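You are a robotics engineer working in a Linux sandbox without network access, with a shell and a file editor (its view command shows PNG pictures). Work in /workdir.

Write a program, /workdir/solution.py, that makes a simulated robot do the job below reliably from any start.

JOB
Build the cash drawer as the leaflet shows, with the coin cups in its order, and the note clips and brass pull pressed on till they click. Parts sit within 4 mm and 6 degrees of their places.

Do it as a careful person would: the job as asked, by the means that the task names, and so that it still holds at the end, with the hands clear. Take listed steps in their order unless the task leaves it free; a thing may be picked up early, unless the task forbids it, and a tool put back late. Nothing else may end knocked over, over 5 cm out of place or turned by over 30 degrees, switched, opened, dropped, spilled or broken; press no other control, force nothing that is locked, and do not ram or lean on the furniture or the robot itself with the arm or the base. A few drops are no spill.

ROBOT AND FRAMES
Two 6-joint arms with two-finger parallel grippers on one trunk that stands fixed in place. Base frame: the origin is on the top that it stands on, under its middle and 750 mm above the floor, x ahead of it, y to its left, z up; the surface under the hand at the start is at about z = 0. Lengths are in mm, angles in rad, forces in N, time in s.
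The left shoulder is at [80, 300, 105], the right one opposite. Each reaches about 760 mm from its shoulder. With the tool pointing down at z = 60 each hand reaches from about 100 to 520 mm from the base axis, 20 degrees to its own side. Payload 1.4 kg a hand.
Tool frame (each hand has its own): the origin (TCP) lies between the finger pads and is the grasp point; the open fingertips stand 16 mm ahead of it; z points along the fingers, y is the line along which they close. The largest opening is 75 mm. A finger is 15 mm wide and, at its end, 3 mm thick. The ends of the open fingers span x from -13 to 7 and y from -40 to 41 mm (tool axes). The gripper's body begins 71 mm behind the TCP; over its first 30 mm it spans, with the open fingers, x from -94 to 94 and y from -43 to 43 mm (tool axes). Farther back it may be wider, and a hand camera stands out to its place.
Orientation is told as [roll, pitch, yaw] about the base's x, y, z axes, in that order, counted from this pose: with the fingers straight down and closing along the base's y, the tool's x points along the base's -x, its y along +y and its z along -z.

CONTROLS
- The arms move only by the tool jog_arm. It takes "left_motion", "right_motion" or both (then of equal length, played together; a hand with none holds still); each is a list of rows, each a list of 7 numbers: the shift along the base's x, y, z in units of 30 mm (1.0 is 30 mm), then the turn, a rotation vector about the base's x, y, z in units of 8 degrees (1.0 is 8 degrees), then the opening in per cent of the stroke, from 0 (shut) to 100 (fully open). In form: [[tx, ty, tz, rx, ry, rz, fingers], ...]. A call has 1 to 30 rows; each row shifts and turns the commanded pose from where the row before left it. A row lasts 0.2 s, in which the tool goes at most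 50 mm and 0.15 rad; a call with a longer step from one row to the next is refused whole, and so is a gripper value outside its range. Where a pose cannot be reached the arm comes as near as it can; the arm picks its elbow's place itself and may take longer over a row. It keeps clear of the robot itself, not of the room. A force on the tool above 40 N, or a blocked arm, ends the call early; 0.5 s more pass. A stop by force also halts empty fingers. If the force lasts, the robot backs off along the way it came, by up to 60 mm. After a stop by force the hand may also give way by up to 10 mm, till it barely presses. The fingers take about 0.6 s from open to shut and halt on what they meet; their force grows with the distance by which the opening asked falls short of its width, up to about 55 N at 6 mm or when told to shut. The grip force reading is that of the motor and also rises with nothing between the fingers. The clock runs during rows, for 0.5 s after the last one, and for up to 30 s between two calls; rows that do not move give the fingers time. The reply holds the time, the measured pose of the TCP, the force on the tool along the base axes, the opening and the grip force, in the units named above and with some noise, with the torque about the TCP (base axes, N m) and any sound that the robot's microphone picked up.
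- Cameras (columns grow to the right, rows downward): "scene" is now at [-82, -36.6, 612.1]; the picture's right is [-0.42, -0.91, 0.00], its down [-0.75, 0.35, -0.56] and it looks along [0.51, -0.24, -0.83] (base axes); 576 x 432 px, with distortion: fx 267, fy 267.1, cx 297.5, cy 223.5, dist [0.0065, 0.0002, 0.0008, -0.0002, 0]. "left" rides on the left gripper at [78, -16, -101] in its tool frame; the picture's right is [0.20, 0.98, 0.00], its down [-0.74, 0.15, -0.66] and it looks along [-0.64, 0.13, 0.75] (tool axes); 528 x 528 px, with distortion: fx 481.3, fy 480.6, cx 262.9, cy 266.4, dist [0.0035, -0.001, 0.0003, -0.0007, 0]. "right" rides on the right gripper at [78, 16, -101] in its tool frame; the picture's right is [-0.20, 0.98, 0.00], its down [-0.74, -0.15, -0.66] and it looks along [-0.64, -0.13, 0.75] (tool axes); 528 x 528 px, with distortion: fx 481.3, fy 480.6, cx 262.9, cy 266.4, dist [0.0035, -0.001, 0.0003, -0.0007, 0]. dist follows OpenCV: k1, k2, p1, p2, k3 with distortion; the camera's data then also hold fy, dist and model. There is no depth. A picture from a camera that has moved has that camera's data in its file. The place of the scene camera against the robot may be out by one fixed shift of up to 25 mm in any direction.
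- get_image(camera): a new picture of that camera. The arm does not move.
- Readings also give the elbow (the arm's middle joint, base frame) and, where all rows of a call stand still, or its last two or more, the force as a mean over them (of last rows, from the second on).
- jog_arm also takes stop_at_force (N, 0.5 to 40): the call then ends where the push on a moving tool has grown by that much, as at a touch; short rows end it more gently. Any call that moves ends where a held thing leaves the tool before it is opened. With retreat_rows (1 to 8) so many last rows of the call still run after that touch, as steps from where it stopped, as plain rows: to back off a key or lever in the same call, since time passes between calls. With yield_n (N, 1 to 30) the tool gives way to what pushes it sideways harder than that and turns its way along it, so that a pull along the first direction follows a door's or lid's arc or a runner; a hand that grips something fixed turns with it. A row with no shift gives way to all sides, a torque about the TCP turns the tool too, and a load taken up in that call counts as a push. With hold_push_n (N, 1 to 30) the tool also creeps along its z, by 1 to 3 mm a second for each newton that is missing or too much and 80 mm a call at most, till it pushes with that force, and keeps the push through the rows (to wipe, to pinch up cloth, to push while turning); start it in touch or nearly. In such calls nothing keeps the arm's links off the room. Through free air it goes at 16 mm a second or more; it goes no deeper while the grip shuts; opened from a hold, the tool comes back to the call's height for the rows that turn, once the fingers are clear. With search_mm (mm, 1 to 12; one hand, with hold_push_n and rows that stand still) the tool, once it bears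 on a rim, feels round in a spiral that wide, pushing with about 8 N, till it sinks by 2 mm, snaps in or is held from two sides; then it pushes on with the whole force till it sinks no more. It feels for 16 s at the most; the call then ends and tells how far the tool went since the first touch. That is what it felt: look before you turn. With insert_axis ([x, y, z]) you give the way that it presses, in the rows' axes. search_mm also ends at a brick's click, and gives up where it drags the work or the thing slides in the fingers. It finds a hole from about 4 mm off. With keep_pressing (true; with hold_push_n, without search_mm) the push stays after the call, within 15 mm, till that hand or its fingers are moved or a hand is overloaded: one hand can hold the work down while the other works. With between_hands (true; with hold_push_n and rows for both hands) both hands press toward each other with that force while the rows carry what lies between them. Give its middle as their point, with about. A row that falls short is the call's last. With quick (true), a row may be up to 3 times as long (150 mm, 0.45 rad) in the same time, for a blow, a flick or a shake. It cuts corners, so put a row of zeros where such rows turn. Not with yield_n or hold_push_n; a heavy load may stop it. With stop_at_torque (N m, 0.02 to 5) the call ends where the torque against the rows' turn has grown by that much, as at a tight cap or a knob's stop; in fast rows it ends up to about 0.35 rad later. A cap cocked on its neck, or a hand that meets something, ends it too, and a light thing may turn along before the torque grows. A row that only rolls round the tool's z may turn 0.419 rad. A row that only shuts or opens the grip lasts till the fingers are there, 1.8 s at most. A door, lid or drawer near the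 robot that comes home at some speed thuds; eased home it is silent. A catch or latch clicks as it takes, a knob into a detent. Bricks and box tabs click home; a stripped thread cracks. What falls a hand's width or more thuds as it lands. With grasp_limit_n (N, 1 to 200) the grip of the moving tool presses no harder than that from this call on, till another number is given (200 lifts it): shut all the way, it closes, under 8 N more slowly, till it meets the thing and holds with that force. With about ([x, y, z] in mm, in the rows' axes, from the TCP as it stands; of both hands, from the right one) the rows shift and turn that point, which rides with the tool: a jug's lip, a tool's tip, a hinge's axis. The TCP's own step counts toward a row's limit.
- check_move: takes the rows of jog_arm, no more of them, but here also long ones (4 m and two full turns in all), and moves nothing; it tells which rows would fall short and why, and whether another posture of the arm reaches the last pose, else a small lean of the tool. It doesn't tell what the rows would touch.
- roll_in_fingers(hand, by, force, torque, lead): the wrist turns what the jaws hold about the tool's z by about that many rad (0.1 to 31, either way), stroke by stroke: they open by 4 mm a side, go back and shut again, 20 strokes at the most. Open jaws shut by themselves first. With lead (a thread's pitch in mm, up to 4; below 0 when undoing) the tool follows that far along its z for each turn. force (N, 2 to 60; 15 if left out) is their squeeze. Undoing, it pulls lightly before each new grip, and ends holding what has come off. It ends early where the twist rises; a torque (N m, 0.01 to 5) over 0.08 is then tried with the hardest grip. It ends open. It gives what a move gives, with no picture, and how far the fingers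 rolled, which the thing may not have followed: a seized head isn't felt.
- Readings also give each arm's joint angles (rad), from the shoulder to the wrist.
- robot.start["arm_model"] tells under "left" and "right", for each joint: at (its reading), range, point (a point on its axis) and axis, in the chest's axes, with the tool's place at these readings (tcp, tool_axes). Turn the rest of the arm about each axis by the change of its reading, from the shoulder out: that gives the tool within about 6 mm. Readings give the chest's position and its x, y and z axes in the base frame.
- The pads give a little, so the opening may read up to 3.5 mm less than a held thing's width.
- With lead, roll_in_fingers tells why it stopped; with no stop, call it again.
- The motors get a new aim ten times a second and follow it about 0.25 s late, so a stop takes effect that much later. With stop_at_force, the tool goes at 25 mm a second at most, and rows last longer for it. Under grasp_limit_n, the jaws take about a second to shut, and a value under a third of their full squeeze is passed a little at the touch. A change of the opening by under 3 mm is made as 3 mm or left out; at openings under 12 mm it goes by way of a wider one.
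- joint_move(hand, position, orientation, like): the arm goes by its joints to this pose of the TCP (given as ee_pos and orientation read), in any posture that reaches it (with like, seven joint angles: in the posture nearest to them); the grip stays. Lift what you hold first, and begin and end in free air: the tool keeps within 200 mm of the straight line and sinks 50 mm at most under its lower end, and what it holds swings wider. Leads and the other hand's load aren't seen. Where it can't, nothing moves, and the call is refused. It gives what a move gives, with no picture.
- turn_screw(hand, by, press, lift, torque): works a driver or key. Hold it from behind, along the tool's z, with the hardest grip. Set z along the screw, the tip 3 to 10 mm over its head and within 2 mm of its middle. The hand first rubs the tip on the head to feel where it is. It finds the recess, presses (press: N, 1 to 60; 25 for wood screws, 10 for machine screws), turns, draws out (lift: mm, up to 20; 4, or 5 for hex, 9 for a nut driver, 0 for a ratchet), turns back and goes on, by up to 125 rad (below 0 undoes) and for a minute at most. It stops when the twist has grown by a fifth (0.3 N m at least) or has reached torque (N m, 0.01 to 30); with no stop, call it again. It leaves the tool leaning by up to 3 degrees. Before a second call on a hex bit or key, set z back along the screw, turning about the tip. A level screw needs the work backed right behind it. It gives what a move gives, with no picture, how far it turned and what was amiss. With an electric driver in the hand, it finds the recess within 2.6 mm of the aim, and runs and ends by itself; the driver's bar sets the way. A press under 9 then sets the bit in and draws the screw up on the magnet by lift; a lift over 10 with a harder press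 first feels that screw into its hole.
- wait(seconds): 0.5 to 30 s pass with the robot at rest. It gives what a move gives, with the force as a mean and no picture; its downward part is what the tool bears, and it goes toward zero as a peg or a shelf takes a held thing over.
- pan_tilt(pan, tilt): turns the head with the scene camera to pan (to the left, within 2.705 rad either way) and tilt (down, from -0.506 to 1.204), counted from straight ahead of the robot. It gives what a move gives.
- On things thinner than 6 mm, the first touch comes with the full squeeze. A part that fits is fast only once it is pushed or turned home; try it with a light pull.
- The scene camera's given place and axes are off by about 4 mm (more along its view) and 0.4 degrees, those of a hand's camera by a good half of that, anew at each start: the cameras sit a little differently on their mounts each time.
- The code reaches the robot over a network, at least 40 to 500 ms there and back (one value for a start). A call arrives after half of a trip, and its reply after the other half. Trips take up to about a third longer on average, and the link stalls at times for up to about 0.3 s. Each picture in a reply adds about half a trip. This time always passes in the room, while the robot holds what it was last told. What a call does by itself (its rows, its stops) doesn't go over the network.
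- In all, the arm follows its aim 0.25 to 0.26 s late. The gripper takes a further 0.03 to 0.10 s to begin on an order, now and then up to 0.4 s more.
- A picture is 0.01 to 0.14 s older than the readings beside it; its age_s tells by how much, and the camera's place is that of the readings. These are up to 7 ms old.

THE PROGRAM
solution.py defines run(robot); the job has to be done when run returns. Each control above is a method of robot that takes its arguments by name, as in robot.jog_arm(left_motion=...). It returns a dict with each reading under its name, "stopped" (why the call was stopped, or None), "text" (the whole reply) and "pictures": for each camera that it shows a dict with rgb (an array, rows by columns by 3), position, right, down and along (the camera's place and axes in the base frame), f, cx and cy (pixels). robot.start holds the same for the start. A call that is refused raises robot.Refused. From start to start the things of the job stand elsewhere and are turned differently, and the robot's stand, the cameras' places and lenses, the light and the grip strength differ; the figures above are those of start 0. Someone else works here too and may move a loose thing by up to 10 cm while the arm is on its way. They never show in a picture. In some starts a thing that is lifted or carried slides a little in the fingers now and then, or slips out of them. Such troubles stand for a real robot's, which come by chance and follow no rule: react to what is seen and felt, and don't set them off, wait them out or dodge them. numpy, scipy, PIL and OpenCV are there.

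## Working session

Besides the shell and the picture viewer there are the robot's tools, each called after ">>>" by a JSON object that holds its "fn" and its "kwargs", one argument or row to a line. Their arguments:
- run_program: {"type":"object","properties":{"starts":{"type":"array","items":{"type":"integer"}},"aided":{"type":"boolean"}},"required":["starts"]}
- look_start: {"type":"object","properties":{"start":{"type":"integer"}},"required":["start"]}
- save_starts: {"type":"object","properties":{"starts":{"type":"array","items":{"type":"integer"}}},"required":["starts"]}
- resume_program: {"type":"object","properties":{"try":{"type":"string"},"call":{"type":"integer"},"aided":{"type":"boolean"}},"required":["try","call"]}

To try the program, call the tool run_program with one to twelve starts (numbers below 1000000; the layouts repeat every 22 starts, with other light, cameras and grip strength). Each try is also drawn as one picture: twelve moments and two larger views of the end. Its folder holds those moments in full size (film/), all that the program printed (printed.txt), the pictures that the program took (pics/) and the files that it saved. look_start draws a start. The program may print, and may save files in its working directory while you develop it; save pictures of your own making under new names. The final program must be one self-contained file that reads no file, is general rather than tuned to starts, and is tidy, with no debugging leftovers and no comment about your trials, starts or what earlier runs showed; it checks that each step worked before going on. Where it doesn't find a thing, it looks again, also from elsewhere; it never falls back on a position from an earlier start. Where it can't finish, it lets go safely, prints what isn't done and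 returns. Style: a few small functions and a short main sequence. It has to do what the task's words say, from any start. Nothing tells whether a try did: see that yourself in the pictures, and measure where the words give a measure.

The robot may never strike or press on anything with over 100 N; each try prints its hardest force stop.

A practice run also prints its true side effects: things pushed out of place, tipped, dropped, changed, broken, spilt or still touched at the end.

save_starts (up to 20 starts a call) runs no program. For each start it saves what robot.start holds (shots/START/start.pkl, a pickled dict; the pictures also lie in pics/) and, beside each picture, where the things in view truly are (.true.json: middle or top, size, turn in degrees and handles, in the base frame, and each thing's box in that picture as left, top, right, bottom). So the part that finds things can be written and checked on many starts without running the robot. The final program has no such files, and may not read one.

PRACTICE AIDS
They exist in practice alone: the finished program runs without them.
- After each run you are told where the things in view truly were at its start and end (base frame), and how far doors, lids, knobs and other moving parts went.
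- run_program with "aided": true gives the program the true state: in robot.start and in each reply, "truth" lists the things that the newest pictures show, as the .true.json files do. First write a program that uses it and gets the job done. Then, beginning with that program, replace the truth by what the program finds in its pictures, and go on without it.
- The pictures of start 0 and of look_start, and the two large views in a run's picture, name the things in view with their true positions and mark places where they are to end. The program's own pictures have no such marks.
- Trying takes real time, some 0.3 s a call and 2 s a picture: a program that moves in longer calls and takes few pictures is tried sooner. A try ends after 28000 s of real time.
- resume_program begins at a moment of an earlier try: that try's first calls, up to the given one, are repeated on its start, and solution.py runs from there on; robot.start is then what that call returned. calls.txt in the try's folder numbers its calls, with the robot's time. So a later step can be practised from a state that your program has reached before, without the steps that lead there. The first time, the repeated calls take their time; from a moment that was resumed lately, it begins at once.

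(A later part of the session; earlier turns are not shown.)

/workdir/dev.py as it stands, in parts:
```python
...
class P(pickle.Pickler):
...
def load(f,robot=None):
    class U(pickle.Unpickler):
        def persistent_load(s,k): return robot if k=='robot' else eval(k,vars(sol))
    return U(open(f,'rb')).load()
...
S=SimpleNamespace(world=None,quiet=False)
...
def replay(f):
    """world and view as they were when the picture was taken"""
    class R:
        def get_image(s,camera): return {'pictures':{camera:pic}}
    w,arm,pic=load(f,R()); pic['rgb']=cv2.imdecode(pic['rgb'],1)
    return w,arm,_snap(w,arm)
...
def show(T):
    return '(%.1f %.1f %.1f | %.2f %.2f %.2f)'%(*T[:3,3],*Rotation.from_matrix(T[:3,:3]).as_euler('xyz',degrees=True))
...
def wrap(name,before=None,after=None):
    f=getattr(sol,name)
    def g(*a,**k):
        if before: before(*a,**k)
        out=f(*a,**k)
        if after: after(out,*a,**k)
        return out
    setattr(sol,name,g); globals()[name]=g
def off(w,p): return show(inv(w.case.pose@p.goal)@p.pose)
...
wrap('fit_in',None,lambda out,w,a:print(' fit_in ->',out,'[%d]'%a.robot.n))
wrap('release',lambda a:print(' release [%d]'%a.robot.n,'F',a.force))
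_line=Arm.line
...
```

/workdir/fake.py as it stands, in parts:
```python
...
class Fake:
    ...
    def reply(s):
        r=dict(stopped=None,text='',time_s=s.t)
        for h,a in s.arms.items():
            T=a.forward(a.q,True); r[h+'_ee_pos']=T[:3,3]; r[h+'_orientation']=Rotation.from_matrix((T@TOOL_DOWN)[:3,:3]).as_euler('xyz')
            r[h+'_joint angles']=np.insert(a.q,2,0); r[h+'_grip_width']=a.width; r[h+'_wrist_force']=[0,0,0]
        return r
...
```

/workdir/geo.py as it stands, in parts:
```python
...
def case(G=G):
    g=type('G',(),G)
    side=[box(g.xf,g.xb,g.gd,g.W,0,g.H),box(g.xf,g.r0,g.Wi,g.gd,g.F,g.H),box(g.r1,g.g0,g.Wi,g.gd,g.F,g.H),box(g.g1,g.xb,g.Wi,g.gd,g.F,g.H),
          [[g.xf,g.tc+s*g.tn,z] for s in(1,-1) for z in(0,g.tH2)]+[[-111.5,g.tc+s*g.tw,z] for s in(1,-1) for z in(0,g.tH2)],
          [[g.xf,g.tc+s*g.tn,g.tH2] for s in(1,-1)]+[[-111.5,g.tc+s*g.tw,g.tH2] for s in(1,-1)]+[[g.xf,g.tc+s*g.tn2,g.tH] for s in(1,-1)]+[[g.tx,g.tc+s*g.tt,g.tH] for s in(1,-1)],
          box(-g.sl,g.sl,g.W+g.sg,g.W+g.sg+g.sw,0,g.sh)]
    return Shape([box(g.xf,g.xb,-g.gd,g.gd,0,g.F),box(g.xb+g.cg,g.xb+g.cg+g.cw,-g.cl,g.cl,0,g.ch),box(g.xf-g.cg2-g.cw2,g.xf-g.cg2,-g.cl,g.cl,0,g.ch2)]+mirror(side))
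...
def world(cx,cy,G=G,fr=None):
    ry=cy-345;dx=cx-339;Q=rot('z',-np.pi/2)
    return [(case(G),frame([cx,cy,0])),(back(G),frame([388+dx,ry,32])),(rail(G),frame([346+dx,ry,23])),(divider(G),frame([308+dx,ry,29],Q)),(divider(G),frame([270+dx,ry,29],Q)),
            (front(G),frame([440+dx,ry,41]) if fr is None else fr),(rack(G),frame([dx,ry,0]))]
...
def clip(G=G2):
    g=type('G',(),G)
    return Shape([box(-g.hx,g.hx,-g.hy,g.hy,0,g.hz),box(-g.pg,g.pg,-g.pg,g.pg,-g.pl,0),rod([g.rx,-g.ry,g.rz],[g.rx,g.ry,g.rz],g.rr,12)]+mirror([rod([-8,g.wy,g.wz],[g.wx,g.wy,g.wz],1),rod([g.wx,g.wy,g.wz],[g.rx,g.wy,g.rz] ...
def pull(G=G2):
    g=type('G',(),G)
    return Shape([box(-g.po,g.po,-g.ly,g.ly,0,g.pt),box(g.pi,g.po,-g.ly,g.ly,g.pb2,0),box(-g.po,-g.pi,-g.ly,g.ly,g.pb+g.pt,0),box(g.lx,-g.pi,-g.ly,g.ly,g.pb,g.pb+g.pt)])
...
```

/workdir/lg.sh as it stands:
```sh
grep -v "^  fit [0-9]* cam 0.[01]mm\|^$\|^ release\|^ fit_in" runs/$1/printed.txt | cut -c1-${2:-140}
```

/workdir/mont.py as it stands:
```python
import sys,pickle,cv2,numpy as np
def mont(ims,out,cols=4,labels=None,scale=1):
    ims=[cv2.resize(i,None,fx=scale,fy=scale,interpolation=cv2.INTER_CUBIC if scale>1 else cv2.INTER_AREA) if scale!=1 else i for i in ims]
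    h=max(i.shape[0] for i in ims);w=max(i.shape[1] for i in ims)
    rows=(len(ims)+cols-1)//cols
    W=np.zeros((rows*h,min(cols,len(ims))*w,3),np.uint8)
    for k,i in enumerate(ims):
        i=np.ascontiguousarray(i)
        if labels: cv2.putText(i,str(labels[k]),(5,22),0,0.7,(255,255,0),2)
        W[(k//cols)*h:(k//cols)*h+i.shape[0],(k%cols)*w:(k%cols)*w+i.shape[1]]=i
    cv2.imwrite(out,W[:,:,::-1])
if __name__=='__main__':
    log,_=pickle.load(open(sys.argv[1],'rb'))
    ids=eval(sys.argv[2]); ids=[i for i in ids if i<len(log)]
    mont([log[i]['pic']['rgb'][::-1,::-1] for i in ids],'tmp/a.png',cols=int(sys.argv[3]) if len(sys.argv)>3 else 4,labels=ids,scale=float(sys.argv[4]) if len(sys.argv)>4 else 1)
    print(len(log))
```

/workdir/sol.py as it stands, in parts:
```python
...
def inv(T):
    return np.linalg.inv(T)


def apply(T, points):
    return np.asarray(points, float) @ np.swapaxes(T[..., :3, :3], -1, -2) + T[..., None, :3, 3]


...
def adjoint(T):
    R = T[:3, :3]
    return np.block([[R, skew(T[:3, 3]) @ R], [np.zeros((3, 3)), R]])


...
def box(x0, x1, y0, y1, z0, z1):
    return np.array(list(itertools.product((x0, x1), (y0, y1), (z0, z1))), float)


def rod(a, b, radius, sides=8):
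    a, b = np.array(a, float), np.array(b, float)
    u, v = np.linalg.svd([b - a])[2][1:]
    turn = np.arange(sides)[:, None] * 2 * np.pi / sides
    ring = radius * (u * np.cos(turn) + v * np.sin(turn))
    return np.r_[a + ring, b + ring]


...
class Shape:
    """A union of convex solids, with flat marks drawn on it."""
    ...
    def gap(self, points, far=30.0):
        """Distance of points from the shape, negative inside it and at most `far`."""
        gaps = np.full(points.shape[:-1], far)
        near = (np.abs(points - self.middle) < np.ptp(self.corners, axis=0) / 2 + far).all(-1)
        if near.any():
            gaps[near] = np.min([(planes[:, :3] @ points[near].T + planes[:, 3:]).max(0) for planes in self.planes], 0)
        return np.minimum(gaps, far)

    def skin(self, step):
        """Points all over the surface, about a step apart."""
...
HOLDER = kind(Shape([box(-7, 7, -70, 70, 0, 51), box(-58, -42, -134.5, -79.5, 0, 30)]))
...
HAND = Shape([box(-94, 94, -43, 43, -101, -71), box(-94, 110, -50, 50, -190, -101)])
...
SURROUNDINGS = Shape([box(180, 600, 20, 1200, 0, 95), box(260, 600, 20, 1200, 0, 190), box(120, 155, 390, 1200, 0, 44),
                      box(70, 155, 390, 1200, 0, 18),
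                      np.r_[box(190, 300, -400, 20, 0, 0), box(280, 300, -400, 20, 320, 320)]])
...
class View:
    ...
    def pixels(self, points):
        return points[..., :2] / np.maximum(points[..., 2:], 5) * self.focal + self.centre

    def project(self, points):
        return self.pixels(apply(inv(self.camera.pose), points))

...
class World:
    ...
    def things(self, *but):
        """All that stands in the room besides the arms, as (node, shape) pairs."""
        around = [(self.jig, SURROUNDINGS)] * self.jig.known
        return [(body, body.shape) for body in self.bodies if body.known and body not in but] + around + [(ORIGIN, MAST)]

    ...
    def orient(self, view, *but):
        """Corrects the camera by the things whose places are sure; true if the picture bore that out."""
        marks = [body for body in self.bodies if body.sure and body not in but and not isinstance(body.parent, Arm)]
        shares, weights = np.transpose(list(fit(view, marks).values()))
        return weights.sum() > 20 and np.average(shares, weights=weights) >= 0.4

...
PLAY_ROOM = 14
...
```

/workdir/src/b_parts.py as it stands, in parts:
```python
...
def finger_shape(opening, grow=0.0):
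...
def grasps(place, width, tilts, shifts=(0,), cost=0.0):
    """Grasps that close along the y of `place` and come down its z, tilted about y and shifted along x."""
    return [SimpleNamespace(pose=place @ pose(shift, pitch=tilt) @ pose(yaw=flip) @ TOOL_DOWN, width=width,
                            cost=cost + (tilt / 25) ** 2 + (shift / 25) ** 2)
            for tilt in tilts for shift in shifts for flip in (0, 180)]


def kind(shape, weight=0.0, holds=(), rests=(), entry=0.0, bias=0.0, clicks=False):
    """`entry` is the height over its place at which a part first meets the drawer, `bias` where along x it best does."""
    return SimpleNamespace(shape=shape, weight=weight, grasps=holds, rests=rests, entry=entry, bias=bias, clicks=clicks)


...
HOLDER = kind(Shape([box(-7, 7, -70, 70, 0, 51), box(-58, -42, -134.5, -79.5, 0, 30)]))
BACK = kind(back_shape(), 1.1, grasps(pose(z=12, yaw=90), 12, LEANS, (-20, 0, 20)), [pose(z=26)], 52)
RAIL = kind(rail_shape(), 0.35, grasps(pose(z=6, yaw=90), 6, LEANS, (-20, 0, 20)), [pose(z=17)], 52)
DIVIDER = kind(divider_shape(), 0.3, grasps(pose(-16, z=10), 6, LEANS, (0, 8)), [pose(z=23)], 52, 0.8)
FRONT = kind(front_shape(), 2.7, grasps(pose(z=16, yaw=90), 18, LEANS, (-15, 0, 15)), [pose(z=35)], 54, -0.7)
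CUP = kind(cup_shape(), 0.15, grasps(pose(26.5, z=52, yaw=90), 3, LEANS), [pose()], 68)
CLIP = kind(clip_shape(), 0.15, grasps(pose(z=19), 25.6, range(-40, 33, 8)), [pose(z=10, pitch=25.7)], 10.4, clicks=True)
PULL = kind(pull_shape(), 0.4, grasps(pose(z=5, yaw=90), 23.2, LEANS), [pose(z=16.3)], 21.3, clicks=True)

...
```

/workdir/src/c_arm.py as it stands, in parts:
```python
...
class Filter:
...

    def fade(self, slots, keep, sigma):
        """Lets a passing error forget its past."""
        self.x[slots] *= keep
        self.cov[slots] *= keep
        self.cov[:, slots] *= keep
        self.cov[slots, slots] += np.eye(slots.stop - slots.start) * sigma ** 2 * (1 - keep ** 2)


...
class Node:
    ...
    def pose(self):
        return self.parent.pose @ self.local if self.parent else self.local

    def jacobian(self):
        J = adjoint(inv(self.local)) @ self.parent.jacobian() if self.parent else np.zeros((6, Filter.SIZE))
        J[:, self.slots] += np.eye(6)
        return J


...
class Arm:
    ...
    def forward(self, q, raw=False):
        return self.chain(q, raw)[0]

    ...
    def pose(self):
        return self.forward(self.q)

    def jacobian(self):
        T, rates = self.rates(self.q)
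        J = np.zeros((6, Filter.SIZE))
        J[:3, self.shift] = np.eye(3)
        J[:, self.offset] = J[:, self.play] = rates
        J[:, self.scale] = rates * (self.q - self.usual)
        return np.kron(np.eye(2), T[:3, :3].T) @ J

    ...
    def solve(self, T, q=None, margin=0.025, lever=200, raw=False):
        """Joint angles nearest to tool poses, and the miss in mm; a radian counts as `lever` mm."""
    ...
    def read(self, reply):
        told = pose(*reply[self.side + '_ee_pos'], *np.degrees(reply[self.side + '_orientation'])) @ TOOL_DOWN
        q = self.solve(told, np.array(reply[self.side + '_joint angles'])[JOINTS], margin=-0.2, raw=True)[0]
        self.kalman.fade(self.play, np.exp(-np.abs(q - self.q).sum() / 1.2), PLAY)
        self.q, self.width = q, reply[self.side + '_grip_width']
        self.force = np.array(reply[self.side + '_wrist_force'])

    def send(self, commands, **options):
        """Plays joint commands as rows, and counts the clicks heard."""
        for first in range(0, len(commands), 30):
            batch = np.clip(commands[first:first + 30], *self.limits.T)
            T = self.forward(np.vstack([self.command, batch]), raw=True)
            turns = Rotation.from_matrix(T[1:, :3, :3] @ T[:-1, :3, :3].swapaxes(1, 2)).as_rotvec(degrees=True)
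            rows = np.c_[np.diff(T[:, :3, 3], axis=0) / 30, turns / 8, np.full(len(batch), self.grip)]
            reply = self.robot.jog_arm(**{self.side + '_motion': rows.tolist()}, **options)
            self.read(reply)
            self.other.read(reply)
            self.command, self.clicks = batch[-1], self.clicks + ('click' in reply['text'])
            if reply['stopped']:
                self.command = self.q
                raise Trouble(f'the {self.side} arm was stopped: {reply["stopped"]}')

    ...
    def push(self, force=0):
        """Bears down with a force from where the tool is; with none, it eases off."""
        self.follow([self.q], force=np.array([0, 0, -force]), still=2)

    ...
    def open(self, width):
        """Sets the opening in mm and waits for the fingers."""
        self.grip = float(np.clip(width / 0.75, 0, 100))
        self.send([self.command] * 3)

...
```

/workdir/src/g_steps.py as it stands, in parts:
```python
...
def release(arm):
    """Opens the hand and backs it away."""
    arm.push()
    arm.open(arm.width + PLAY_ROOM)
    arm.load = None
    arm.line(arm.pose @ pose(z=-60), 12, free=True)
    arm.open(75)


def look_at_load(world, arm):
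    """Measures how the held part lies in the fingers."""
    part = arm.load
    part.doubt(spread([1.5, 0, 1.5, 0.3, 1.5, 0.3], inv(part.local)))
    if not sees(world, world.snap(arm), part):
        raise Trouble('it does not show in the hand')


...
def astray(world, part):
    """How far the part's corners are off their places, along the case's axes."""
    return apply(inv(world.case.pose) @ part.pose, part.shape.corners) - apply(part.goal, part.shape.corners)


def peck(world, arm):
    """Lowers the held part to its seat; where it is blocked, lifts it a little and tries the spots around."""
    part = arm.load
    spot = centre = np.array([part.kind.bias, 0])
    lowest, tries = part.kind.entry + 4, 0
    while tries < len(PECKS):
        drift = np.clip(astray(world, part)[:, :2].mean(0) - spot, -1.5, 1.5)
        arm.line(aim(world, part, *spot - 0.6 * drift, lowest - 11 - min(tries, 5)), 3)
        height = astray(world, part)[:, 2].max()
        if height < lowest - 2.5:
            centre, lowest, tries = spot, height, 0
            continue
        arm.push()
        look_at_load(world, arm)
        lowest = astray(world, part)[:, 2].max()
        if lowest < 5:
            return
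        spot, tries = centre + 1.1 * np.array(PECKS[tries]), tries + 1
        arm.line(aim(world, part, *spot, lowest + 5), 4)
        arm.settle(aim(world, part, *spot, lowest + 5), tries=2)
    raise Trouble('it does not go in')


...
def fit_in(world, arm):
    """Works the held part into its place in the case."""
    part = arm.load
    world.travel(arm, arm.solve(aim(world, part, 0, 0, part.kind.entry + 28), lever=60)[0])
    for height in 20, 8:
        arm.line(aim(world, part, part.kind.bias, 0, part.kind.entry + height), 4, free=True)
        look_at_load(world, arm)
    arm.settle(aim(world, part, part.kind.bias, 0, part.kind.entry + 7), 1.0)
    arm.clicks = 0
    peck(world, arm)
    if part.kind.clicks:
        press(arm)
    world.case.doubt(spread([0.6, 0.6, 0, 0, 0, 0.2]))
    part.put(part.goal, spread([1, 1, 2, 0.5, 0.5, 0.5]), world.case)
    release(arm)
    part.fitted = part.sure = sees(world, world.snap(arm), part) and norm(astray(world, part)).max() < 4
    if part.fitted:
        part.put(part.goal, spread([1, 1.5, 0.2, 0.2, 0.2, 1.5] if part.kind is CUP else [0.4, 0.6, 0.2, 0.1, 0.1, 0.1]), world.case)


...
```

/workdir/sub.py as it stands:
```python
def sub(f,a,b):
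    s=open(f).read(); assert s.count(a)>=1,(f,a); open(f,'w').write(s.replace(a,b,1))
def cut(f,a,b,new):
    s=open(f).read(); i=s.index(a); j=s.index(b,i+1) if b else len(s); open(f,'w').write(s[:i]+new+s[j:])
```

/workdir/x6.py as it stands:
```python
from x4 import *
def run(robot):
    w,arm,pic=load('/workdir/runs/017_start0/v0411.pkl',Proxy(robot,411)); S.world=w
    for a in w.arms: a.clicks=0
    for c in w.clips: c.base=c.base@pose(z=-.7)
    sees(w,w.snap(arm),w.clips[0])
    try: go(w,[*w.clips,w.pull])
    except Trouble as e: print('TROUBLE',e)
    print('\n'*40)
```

```bash
cd /workdir; sh lg.sh 021_start0 | grep -v "^  fit [0-9]" | head -150
```

```text
===== note clip
route note clip [('right', '(0.0 0.0 19.0 | 180.00 24.00 180.00)', None)]
 hold [419] width 25.2 (-0.1 0.3 0.6 | 0.13 0.21 0.04)
  [422] aim -0.0 0.0 30 (-1.1 0.3 28.6 | 0.02 0.35 0.12) F 6 3 2
   in hand (8.3 -0.3 17.6 | -179.89 -24.03 179.36) off (-1.9 -0.5 26.7 | -0.44 0.77 1.02)
  [424] aim -0.0 0.0 18 (-0.9 -0.2 16.1 | -0.31 0.13 0.28) F 6 2 2
   in hand (8.2 -0.3 17.7 | -179.78 -24.15 179.29) off (-0.6 -0.1 16.0 | -0.22 0.23 0.37)
  [429] aim 0.1 0.2 3 (-0.8 1.1 7.0 | 0.00 -0.37 0.34) F -0 0 5
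  [430] aim 0.4 -0.5 -4 (-0.1 -0.5 6.5 | 0.06 -0.60 0.08) F 1 2 10
   in hand (8.4 -0.2 17.6 | -179.65 -24.50 179.34) off (-0.7 -0.2 8.3 | 0.18 -0.38 0.09)
  [433] aim -0.0 -0.0 13 (-0.8 -0.5 12.0 | -0.22 -0.15 0.12) F -6 -2 -3
  [434] aim 0.4 0.4 -4 (-0.4 0.8 6.9 | 0.15 -0.67 0.17) F 2 0 11
   in hand (8.3 -0.2 17.8 | -179.60 -24.66 179.40) off (-0.1 -1.0 8.4 | 0.05 -0.59 -0.09)
  [437] aim -1.1 0.0 13 (-1.7 -1.1 10.3 | -0.10 -0.19 -0.06) F -6 -3 -2
  [439] aim -1.5 0.2 -5 (-0.5 -0.2 6.6 | 0.15 -0.60 -0.07) F 1 -0 11
   in hand (8.4 -0.2 17.6 | -179.53 -24.71 179.46) off (-0.6 -0.8 8.4 | 0.11 -0.67 -0.21)
  [442] aim -0.0 -1.1 14 (-1.0 -2.5 11.8 | 0.08 -0.05 0.13) F -6 -2 -3
  [444] aim -0.2 -0.7 -5 (1.5 -0.4 2.5 | 0.20 -0.86 0.03) F 1 -0 3
  [445] aim -0.9 -1.5 -8 (2.5 0.2 -1.3 | 0.20 -1.10 0.04) F 2 0 9
  [446] aim -0.9 -1.9 -12 (2.7 -1.3 -1.7 | 0.28 -1.16 0.06) F 0 2 9
   in hand (8.4 -0.1 17.6 | -179.49 -24.69 179.55) off (2.5 -0.2 0.1 | 0.35 -1.30 0.19)
   press [449] [ 0  0 -8] (0.6 0.4 -2.0 | 0.34 -0.95 0.24) F [1.2 1.5 7.5]
   press [450] [  0   0 -12] (-0.1 1.1 -3.0 | 0.40 -0.72 0.38) F [ 1.7  0.9 11.6]
   press [451] [  0   0 -16] (-1.2 1.4 -4.2 | 0.40 -0.44 0.49) F [ 1.3  0.5 15.5]
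   press [452] [  0   0 -20] (-2.7 1.6 -5.2 | 0.39 -0.15 0.48) F [ 1.7 -0.3 19.7]
   press [453] [  0   0 -24] (-4.8 1.3 -7.9 | 0.29 0.37 0.48) F [ 2.1 -1.  20.4]
   [454] heard: snap
   press [454] [  0   0 -28] (-5.7 1.3 -11.5 | 0.29 0.54 0.48) F [ 3.8  1.1 24. ]
   press [455] [  0   0 -32] (-5.8 2.1 -13.9 | 0.29 0.53 0.59) F [ 4.5  1.3 30.1]
   press [456] [  0   0 -36] (-6.1 2.4 -15.1 | 0.41 0.65 0.69) F [ 2.4 -0.1 33.5]
   press [457] [0 0 0] (1.7 1.4 -2.2 | 0.49 -1.83 0.42) F [ 3.1 -0.1  6.2]
  fitted True (-0.0 0.0 0.0 | 0.00 0.00 0.00)
CHECKPOINT note clip 462 t=1119
===== note clip
route note clip [('left', '(0.0 0.0 19.0 | 180.00 16.00 180.00)', '(310.0 40.0 10.0 | 0.00 25.70 -30.00)'), ('right', '(0.0 0.0 19.0 | 180.0
 hold [469] width 25.2 (0.1 0.2 -0.1 | 0.29 -0.18 0.17)
   in hand (5.0 0.0 19.7 | 179.72 -15.75 -179.77) off (-119.8 168.1 -30.7 | 0.60 25.74 -29.28)
 hold [487] width 25.0 (0.3 0.4 0.6 | 0.10 -0.02 -0.21)
  [490] aim -0.0 0.0 30 (-1.0 -0.6 29.6 | -0.16 0.06 0.23) F 4 3 2
   in hand (3.4 -0.2 17.6 | 179.99 -8.91 179.79) off (-3.5 -0.0 29.1 | -0.27 1.16 0.76)
  [492] aim 0.0 0.0 18 (0.2 0.8 15.7 | 0.07 0.05 0.43) F 7 4 1
   in hand (3.4 -0.2 17.7 | -179.99 -9.26 179.84) off (0.1 0.6 15.6 | 0.04 0.41 0.45)
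  [495] aim 0.2 -0.1 3 (-1.1 -0.0 8.5 | -0.10 -0.08 0.02) F 7 4 4
  [496] aim 0.7 0.0 -2 (-1.2 0.3 6.9 | 0.09 -0.02 0.21) F 3 3 12
   in hand (3.5 -0.1 17.6 | -179.90 -9.39 179.83) off (-0.9 -0.7 8.6 | 0.06 -0.12 0.07)
  [499] aim -0.0 0.0 14 (-1.4 -0.4 12.1 | 0.07 0.05 0.18) F -9 -4 -3
  [501] aim 0.2 -0.2 -3 (0.2 0.8 -0.9 | 0.09 -0.18 0.06) F 1 1 5
  [502] aim -0.1 -0.4 -12 (1.0 0.5 -1.6 | 0.26 -0.59 -0.07) F 5 2 11
   in hand (3.5 -0.2 17.7 | 179.98 -9.91 179.97) off (0.8 0.2 -0.1 | 0.26 -0.19 -0.10)
   press [505] [ 0  0 -8] (0.2 0.6 -1.4 | 0.20 -0.19 -0.05) F [ 4.4  2.5 10.5]
   press [506] [  0   0 -12] (0.0 0.5 -2.3 | 0.32 -0.31 -0.03) F [ 5.2  1.2 13.4]
   press [507] [  0   0 -16] (-0.2 0.2 -3.3 | 0.37 -0.37 -0.13) F [ 3.2  1.8 17.2]
   press [508] [  0   0 -20] (-0.1 -0.1 -4.3 | 0.50 -0.59 -0.16) F [ 3.1  0.8 19.5]
   press [509] [  0   0 -24] (-1.7 -0.4 -6.7 | 0.51 -0.48 -0.05) F [ 2.   0.6 23.8]
   [510] heard: snap
   press [510] [  0   0 -28] (-1.4 -0.3 -8.3 | 0.40 -0.66 -0.00) F [ 2.   1.2 27. ]
   press [511] [  0   0 -32] (-2.0 0.1 -13.0 | 0.23 -0.72 -0.03) F [ 2.4  2.7 29.8]
   press [512] [  0   0 -36] (-2.0 -0.1 -14.5 | 0.23 -0.89 -0.03) F [ 4.7  1.6 36.8]
   press [513] [0 0 0] (1.2 0.6 -2.6 | 0.70 -2.50 -0.17) F [2.8 1.  6.7]
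  fitted True (0.0 0.0 0.0 | 0.00 0.00 -0.00)
CHECKPOINT note clip 518 t=1256
===== note clip
route note clip [('right', '(0.0 0.0 19.0 | 180.00 40.00 180.00)', None)]
 hold [526] width 25.2 (0.4 -0.6 0.0 | 0.10 0.04 -0.03)
  [529] aim -0.0 0.0 30 (-0.2 0.8 32.8 | -0.02 -0.02 0.09) F 4 0 2
   in hand (9.3 -0.0 16.1 | -179.81 -38.93 179.76) off (1.0 1.3 33.2 | -0.04 -0.92 0.34)
  [531] aim 0.0 0.0 18 (0.3 -0.4 18.1 | 0.02 -0.23 0.00) F -0 0 3
   in hand (9.1 -0.0 16.2 | -179.72 -39.08 179.75) off (0.8 0.2 19.1 | 0.07 -0.21 0.14)
  [536] aim 0.4 0.1 3 (0.8 0.2 2.1 | -0.18 0.32 -0.08) F -1 -1 4
  [537] aim -0.4 -0.1 -8 (1.2 -0.1 0.7 | 0.02 -0.29 -0.17) F -1 1 10
   in hand (9.2 -0.0 16.2 | -179.75 -39.29 179.81) off (1.2 -0.7 1.4 | -0.18 -0.38 -0.24)
   press [540] [ 0  0 -8] (-0.4 0.2 -0.5 | -0.33 -0.27 -0.23) F [ 4.3 -1.9  8.3]
   press [541] [  0   0 -12] (-3.0 0.6 -1.8 | -0.19 -0.05 -0.07) F [ 1.8 -0.5 11.6]
   press [542] [  0   0 -16] (-4.4 0.6 -3.3 | -0.20 0.07 -0.07) F [ 1.4 -1.1 14.5]
   press [543] [  0   0 -20] (-6.6 1.1 -6.3 | -0.21 0.24 -0.13) F [ 2.9 -1.2 15.7]
   press [544] [  0   0 -24] (-8.0 1.7 -10.6 | -0.06 0.42 -0.16) F [ 4.1 -1.9 18.9]
   [545] heard: snap
   press [545] [  0   0 -28] (-8.5 1.6 -13.0 | -0.15 0.54 -0.23) F [ 4.5 -1.3 25.3]
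   [546] stops so far: 1 / stopped in row 4 (right hand): the arm was blocked; the commanded pose is now the measured one
FOLLOW FAILED from [-0.   -0.11  2.26  0.24  1.6  -0.03] to [-0.   -0.11  2.26  0.24  1.6  -0.03] at [-0.   -0.13  2.25  0.22  1.6  -0.03] c
TROUBLE the right arm was stopped: stopped in row 4 (right hand): the arm was blocked; the commanded pose is now the measured one
```

```bash
cd /workdir; python - <<'E'
from sub import *
sub('src/c_arm.py',"self.clicks + ('click' in reply['text'])","self.clicks + any(word in reply['text'] for word in ('click', 'snap'))")
sub('src/c_arm.py','''    def fade(''','''    def observe(self, slope, error, sigma):
        """Takes in that a quantity, which depends on the state by `slope`, is `error` more than was thought."""
        link = self.cov @ slope
        gain = link / (slope @ link + sigma ** 2)
        self.x, self.cov = self.x + gain * error, self.cov - np.outer(gain, link)

    def fade(''')
cut('src/b_parts.py',"def kind(","TOOL_DOWN",'''def kind(shape, weight=0.0, holds=(), rests=(), stops=(0,), clicks=False):
    """`stops` are the heights over its place at which a part that is off its line meets the drawer."""
    return SimpleNamespace(shape=shape, weight=weight, grasps=holds, rests=rests, stops=stops, entry=stops[0], clicks=clicks)


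''')
sub('src/b_parts.py',"[pose(z=26)], 52)","[pose(z=26)], [52])")
sub('src/b_parts.py',"[pose(z=17)], 52)","[pose(z=17)], [52])")
sub('src/b_parts.py',"[pose(z=23)], 52, 0.8)","[pose(z=23)], [52, 16.5])")
sub('src/b_parts.py',"[pose(z=35)], 54, -0.7)","[pose(z=35)], [54])")
sub('src/b_parts.py',"[pose()], 68)","[pose()], [68])")
sub('src/b_parts.py',"], 10.4,","], [10.4],")
sub('src/b_parts.py',"], 21.3,","], [21.3, 16.3],")
sub('src/g_steps.py',"spot = centre = np.array([part.kind.bias, 0])","spot = centre = np.zeros(2)")
s=open('src/g_steps.py').read().replace("part.kind.bias, 0,","0, 0,"); open('src/g_steps.py','w').write(s)
sub('src/g_steps.py','''        arm.push()
        look_at_load(world, arm)
        lowest = astray(world, part)[:, 2].max()
''','''        lowest = blocked_height(world, arm)
''')
sub('src/g_steps.py','''def peck(''','''def blocked_height(world, arm):
    """How high the held part has come to rest. Where that is a known stop, the touch corrects what was seen."""
    part = arm.load
    arm.push()
    look_at_load(world, arm)
    T = inv(world.case.pose) @ part.pose
    height = T[2, 3] - part.goal[2, 3]
    stop = min(part.kind.stops, key=lambda stop: abs(stop - height))
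    if abs(stop - height) < 4:
        world.kalman.observe((part.jacobian() - adjoint(inv(T)) @ world.case.jacobian())[2], stop - height, 0.5)
    return astray(world, part)[:, 2].max()


def peck(''')
sub('dev.py',"wrap('release'","wrap('blocked_height',None,lambda o,w,a:print('   blocked at %.1f'%o,off(w,a.load)))\nwrap('release'")
E
python build.py; sed -i 's/go(w,\[\*w.clips,w.pull\])/go(w,[w.pull,w.clips[0]])/' x6.py;  python -c "import x6"
```

```text
(no output)
```

>>> {"fn": "resume_program", "kwargs": {
  "try": "017_start0",
  "call": 411
}}

```text
start 0: the program ran to its end; ended at 1014 s after 1 calls; force stops 0; side effects: none; picture: runs/022_start0/film.png
truly, at the start (base frame, mm): notched cross rail middle [346.0, -560.0, 23.0], turned -90.0 degrees; drawer divider middle [270.0, -560.0, 29.0], turned -90.0 degrees; drawer divider middle [308.0, -560.0, 29.0], turned -90.0 degrees; grooved back board middle [388.0, -560.0, 32.0], turned -90.0 degrees; oak drawer front middle [440.0, -560.0, 41.0], turned -90.0 degrees; coin cup middle [95.0, 53.0, 27.0], turned -154.0 degrees; coin cup middle [310.0, 141.0, 27.0], turned -92.0 degrees; coin cup middle [320.0, 43.0, 27.0], turned 139.0 degrees; coin cup middle [194.0, -11.0, 27.0], turned -81.0 degrees; coin cup middle [121.0, -109.0, 27.0], turned -78.0 degrees; coin cup middle [190.0, 93.0, 27.0], turned 108.0 degrees; note clip middle [426.0, 150.0, 34.0], turned -90.0 degrees; note clip middle [426.0, 100.0, 34.0], turned -90.0 degrees; note clip middle [426.0, 50.0, 34.0], turned -90.0 degrees; brass edge pull middle [455.0, -21.0, 9.0], turned 37.0 degrees; yellow plug middle [331.0, 280.0, 7.0], turned -90.0 degrees
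truly, at the end (base frame, mm): notched cross rail middle [298.0, -214.0, 25.0], turned -90.0 degrees; drawer divider middle [334.0, -169.0, 31.0], turned 0.0 degrees; drawer divider middle [333.0, -260.0, 31.0], turned 0.0 degrees; grooved back board middle [433.0, -215.0, 34.0], turned -90.0 degrees; oak drawer front middle [226.0, -215.0, 42.0], turned -90.0 degrees; coin cup middle [265.0, -103.0, 35.0], turned -91.0 degrees; coin cup middle [264.0, -145.0, 35.0], turned -90.0 degrees; coin cup middle [265.0, -195.0, 35.0], turned -90.0 degrees; coin cup middle [263.0, -236.0, 35.0], turned -90.0 degrees; coin cup middle [264.0, -284.0, 35.0], turned -90.0 degrees; coin cup middle [265.0, -326.0, 35.0], turned -91.0 degrees; note clip middle [288.0, 79.0, 13.0], turned -148.0 degrees; note clip middle [426.0, 100.0, 34.0], turned -90.0 degrees; note clip middle [426.0, 50.0, 34.0], turned -90.0 degrees; yellow plug middle [331.0, 200.0, 7.0], turned -90.0 degrees; cash drawer case middle [340.0, -215.0, 30.0], turned -90.0 degrees
  fit 412 cam 1.2mm 0.09deg 0.3s jig 0.76/49, case 0.52/15, clip ho 0.68/4, oak fro 0.63/7
  fit 412 cam 0.2mm 0.04deg 0.2s note cl 0.73/56 d3.9/1.3
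===== brass pull
TROUBLE no grasp takes it to its place
```

```bash
cd /workdir; sh lg.sh 022_start0 | head -90
```

```text
  fit 412 cam 1.2mm 0.09deg 0.3s jig 0.76/49, case 0.52/15, clip ho 0.68/4, oak fro 0.63/7
  fit 412 cam 0.2mm 0.04deg 0.2s note cl 0.73/56 d3.9/1.3
===== brass pull
TROUBLE no grasp takes it to its place
```

```bash
cd /workdir; cat > why.py <<'E'
from dev import *
def why(w,part,T,lift=25):
    for arm in w.arms:
        for g in part.kind.grasps:
            q,m=arm.solve(T@g.pose,margin=.03); q2,m2=arm.solve(pose(z=lift)@T@g.pose,q,margin=.03)
            if max(m,m2)>25: continue
            pts=apply(arm.forward(q),np.vstack([finger_shape(round(min(75,g.width+PLAY_ROOM))).skin(7),HAND.skin(22)]))
            gaps=[(round(float(s.gap(apply(inv(n.pose),pts)).min()),1),getattr(n,'name','?')+('*' if s is SURROUNDINGS else '')) for n,s in w.things(part)]+[(round(float(pts[:,2].min()),1),'table')]
            print(arm.side,show(g.pose),'miss %.0f %.0f'%(m,m2),q.round(1),sorted(gaps)[:2])
E
python - <<'E'
from why import *
w,arm,pic=load('runs/017_start0/v0411.pkl')
print(show(w.pull.pose)); why(w,w.pull,w.pull.pose); print(); why(w,w.pull,w.case.pose@w.pull.goal,33)
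import json
for n in range(20):
    T=json.load(open(f'shots/{n}/pics/000_scene.true.json'))['things']
    for h in 'left','right': T+=[t for t in json.load(open(f'shots/{n}/pics/000_{h}.true.json'))['things'] if not any(t['centre']==u['centre'] for u in T)]
    d=[t for t in T if 'divider' in t['name']]; d=min(d,key=lambda t:t['centre'][0])['centre'] if d else None
    print(n,d and (d[0]+69,d[1]+345),[(t['centre'],t['yaw']+90,t['size']) for t in T if 'pull' in t['name']],[(t['centre'],t['yaw']+90) for t in T if 'clip' in t['name'] and (t['yaw']!=-90 or t['centre'][2]!=34)])
E
```

```text
(451.3 -16.0 16.0 | 0.00 0.00 127.00)
left (0.0 0.0 5.0 | -180.00 24.00 -90.00) miss 17 24 [ 0.6  1.   0.7  1.5  1.2 -1.9] [(-40.5, 'jig*'), (-4.8, 'clip holder')]
left (0.0 0.0 5.0 | -180.00 16.00 -90.00) miss 9 16 [ 0.7  1.1  0.6  1.5  1.3 -1.8] [(-31.3, 'jig*'), (-2.4, 'clip holder')]
left (0.0 0.0 5.0 | 180.00 8.00 -90.00) miss 3 10 [ 0.7  1.1  0.6  1.5  1.4 -1.8] [(-16.7, 'jig*'), (-0.3, 'clip holder')]
left (0.0 0.0 5.0 | -180.00 -8.00 90.00) miss 15 24 [0.5 1.2 0.5 1.5 1.4 1.2] [(-30.9, 'jig*'), (-6.2, 'clip holder')]
left (0.0 0.0 5.0 | 180.00 0.00 -90.00) miss 0 4 [ 0.8  1.   0.7  1.4  1.6 -1.7] [(-3.0, 'jig*'), (-1.6, 'case')]
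left (0.0 0.0 5.0 | 180.00 0.00 90.00) miss 8 17 [0.6 1.1 0.5 1.5 1.6 1.2] [(-23.2, 'jig*'), (-3.0, 'note clip')]
left (0.0 0.0 5.0 | 180.00 -8.00 -90.00) miss 0 0 [ 0.8  1.   0.8  1.4  1.7 -1.7] [(-3.3, 'case'), (-3.3, 'clip holder')]
left (0.0 0.0 5.0 | 180.00 8.00 90.00) miss 3 11 [0.6 1.1 0.5 1.5 1.7 1.3] [(-14.1, 'jig*'), (-4.3, 'note clip')]
left (0.0 0.0 5.0 | -180.00 -16.00 -90.00) miss 0 0 [ 0.8  1.   0.9  1.3  1.8 -1.7] [(-5.1, 'clip holder'), (-3.5, 'case')]
left (0.0 0.0 5.0 | 180.00 16.00 90.00) miss 0 7 [0.7 1.1 0.6 1.4 1.8 1.3] [(-4.4, 'jig*'), (2.4, 'note clip')]
left (0.0 0.0 5.0 | -180.00 -24.00 -90.00) miss 0 0 [ 0.9  1.   0.9  1.2  2.  -1.6] [(-6.3, 'clip holder'), (-3.1, 'case')]
left (0.0 0.0 5.0 | 180.00 24.00 90.00) miss 0 0 [0.7 1.  0.7 1.3 2.  1.3] [(-1.2, 'case'), (3.0, 'clip holder')]
right (0.0 0.0 5.0 | 180.00 0.00 90.00) miss 4 10 [ 0.7  1.1  0.5  1.4  1.6 -0. ] [(-22.4, 'jig*'), (-2.5, 'note clip')]
right (0.0 0.0 5.0 | 180.00 8.00 90.00) miss 0 0 [ 0.7  0.9  0.9  1.1  1.6 -0. ] [(-14.1, 'jig*'), (-2.7, 'note clip')]
right (0.0 0.0 5.0 | 180.00 16.00 90.00) miss 0 0 [ 0.7  0.7  1.2  0.8  1.6 -0. ] [(-4.4, 'jig*'), (2.4, 'note clip')]
right (0.0 0.0 5.0 | 180.00 24.00 90.00) miss 0 0 [ 0.7  0.6  1.5  0.6  1.6 -0. ] [(-1.2, 'case'), (3.0, 'clip holder')]

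left (0.0 0.0 5.0 | 180.00 24.00 90.00) miss 1 10 [ 1.2  1.   0.5  1.3  1.4 -0.3] [(7.9, 'oak front'), (21.3, 'green cup')]
right (0.0 0.0 5.0 | -180.00 24.00 -90.00) miss 0 0 [ 0.4 -0.5  2.4  1.   1.2 -1.2] [(7.7, 'oak front'), (21.5, 'green cup')]
right (0.0 0.0 5.0 | 180.00 -24.00 90.00) miss 0 0 [-0.1 -0.4  2.5  1.1  1.2  1.4] [(7.6, 'oak front'), (21.8, 'green cup')]
right (0.0 0.0 5.0 | -180.00 16.00 -90.00) miss 0 0 [ 0.5 -0.4  2.3  1.   1.4 -1.1] [(7.7, 'oak front'), (21.5, 'green cup')]
right (0.0 0.0 5.0 | 180.00 -16.00 90.00) miss 0 0 [ 0.  -0.5  2.4  1.1  1.3  1.5] [(7.6, 'oak front'), (21.7, 'green cup')]
right (0.0 0.0 5.0 | 180.00 8.00 -90.00) miss 0 0 [ 0.6 -0.4  2.3  1.1  1.5 -1. ] [(7.7, 'oak front'), (21.8, 'green cup')]
right (0.0 0.0 5.0 | -180.00 -8.00 90.00) miss 0 0 [ 0.1 -0.5  2.4  1.1  1.5  1.7] [(7.6, 'oak front'), (21.9, 'green cup')]
right (0.0 0.0 5.0 | 180.00 0.00 -90.00) miss 0 0 [ 0.7 -0.3  2.2  1.1  1.6 -0.9] [(7.7, 'oak front'), (22.5, 'green cup')]
right (0.0 0.0 5.0 | 180.00 0.00 90.00) miss 0 0 [ 0.3 -0.4  2.3  1.2  1.6  1.8] [(7.7, 'oak front'), (22.5, 'green cup')]
right (0.0 0.0 5.0 | 180.00 -8.00 -90.00) miss 0 0 [ 0.8 -0.2  2.2  1.1  1.7 -0.8] [(7.7, 'oak front'), (21.9, 'green cup')]
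right (0.0 0.0 5.0 | 180.00 8.00 90.00) miss 0 0 [ 0.4 -0.4  2.3  1.2  1.7  2. ] [(7.7, 'oak front'), (21.8, 'green cup')]
right (0.0 0.0 5.0 | -180.00 -16.00 -90.00) miss 0 0 [ 0.9 -0.1  2.1  1.2  1.8 -0.7] [(7.7, 'oak front'), (21.7, 'green cup')]
right (0.0 0.0 5.0 | 180.00 16.00 90.00) miss 8 8 [ 0.5 -0.3  2.3  1.3  1.8  2. ] [(5.3, 'oak front'), (21.3, 'green cup')]
right (0.0 0.0 5.0 | -180.00 -24.00 -90.00) miss 0 0 [ 0.9  0.1  2.1  1.3  1.9 -0.6] [(7.7, 'oak front'), (21.8, 'green cup')]
right (0.0 0.0 5.0 | 180.00 24.00 90.00) miss 22 22 [ 0.5 -0.3  2.2  1.3  1.9  2. ] [(0.6, 'oak front'), (20.8, 'green cup')]
0 (339.0, -215.0) [([455.0, -21.0, 9.0], 127.0, [50.0, 36.0, 18.0])] []
1 (339.0, -215.0) [([238.0, 161.0, 9.0], 90.0, [50.0, 36.0, 18.0])] [([330.0, -7.0, 13.0], 176.0)]
2 (289.0, -165.0) [([287.0, 258.0, 9.0], 267.0, [50.0, 36.0, 18.0])] [([349.0, 34.0, 13.0], 162.0)]
3 (339.0, -15.0) [([180.0, 91.0, 9.0], 119.0, [50.0, 36.0, 18.0])] []
4 (339.0, -15.0) [([330.0, 257.0, 9.0], 255.0, [50.0, 36.0, 18.0])] []
5 (339.0, -215.0) [([409.0, -7.0, 23.0], 0.0, [50.0, 36.0, 18.0])] []
6 (339.0, -115.0) [([409.0, 93.0, 23.0], 0.0, [50.0, 36.0, 18.0])] [([239.0, 135.0, 13.0], -89.0)]
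7 (339.0, 85.0) [([173.0, 167.0, 9.0], 91.0, [50.0, 36.0, 18.0])] []
8 (339.0, -165.0) [([409.0, 43.0, 23.0], 0.0, [50.0, 36.0, 18.0])] [([135.0, 160.0, 13.0], 246.0)]
9 (339.0, -215.0) [([167.0, -25.0, 9.0], -65.0, [50.0, 36.0, 18.0])] []
10 (339.0, -165.0) [([255.0, 118.0, 9.0], 58.0, [50.0, 36.0, 18.0])] []
11 (339.0, -215.0) [([409.0, -7.0, 23.0], 0.0, [50.0, 36.0, 18.0])] [([442.0, 164.0, 33.0], 79.0), ([205.0, 108.0, 13.0], 241.0)]
12 (339.0, -265.0) [([457.0, -68.0, 9.0], -58.0, [50.0, 36.0, 18.0])] []
13 (339.0, -265.0) [([384.0, -77.0, 15.0], 3.0, [50.0, 36.0, 18.0])] []
14 (339.0, -215.0) [([363.0, 223.0, 14.0], 143.0, [50.0, 36.0, 18.0])] [([421.0, 30.0, 13.0], 113.0), ([303.0, 62.0, 13.0], 197.0)]
15 (339.0, -165.0) [([409.0, 43.0, 23.0], 0.0, [50.0, 36.0, 18.0])] []
16 (339.0, -115.0) [([409.0, 93.0, 23.0], 0.0, [50.0, 36.0, 18.0])] []
17 (339.0, -165.0) [([497.0, -139.0, 9.0], 87.0, [50.0, 36.0, 18.0])] []
18 (339.0, -215.0) [([409.0, -7.0, 23.0], 0.0, [50.0, 36.0, 18.0])] [([398.0, 50.0, 13.0], 184.0), ([438.0, 145.0, 35.0], 52.0), ([112.0, -131.0, 13.0], 262.0)]
19 (339.0, -215.0) [([409.0, -7.0, 23.0], 0.0, [50.0, 36.0, 18.0])] []
```

```bash
cd /workdir; python - <<'E'
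from dev import *
from mont import mont
S.quiet=True
w,arm,v=replay('runs/018_start0/v0420.pkl'); R=w.arms[1]; w.orient(v); w.orient(v)
print('J6 axis in tool',apply(inv(R.tool),R.points[3:]),R.axes[5]@R.tool[:3,:3])
def draw(v,items,s):
    o=cv2.resize(v.rgb,None,fx=s,fy=s,interpolation=cv2.INTER_CUBIC); o=np.clip((o/255.)**.6*255,0,255).astype(np.uint8)
    for sh,P in items:
        for e in sh.edges:
            pts=apply(inv(v.camera.pose)@P,np.linspace(*e,30)); pts=pts[pts[:,2]>30]
            if len(pts)>1: cv2.polylines(o,[((v.pixels(pts)+.5)*s).astype(np.int32)],False,(0,255,0),1)
    return o
H=Shape([box(-95,12,-43,43,-90,-71),rod([-44,0,-85],[-44,0,-190],32),box(68,104,2,34,-128,-92),rod([80,16,-112],[-20,0,-135],8,4)])
c=v.project([R.pose[:3,3]+[0,0,90]])[0].astype(int); h=70; s=5
ims=[draw(v,[(H,R.pose)],s)[(c[1]-h)*s:(c[1]+h)*s,(c[0]-h)*s:(c[0]+h)*s]]
ims.append(draw(v,[(SURROUNDINGS,w.jig.pose)],2)[:700,100:800])
for f in 'runs/019_start0/v0496.pkl','runs/019_start0/v0452.pkl','runs/017_start0/v0394.pkl','runs/019_start0/v0498.pkl':
    w,arm,v=replay(f); w.orient(v); ims.append(draw(v,[(SURROUNDINGS,w.jig.pose),(HOLDER.shape,w.holder.pose)],1.325)[::-1,::-1])
mont(ims,'tmp/a.png',cols=3,scale=.9)
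E
```

```text
J6 axis in tool [[ -44.      1.05 -240.28]
 [ -83.51    0.54 -166.27]
 [ -44.01    0.08 -130.96]] [-0. -0.  1.]
```

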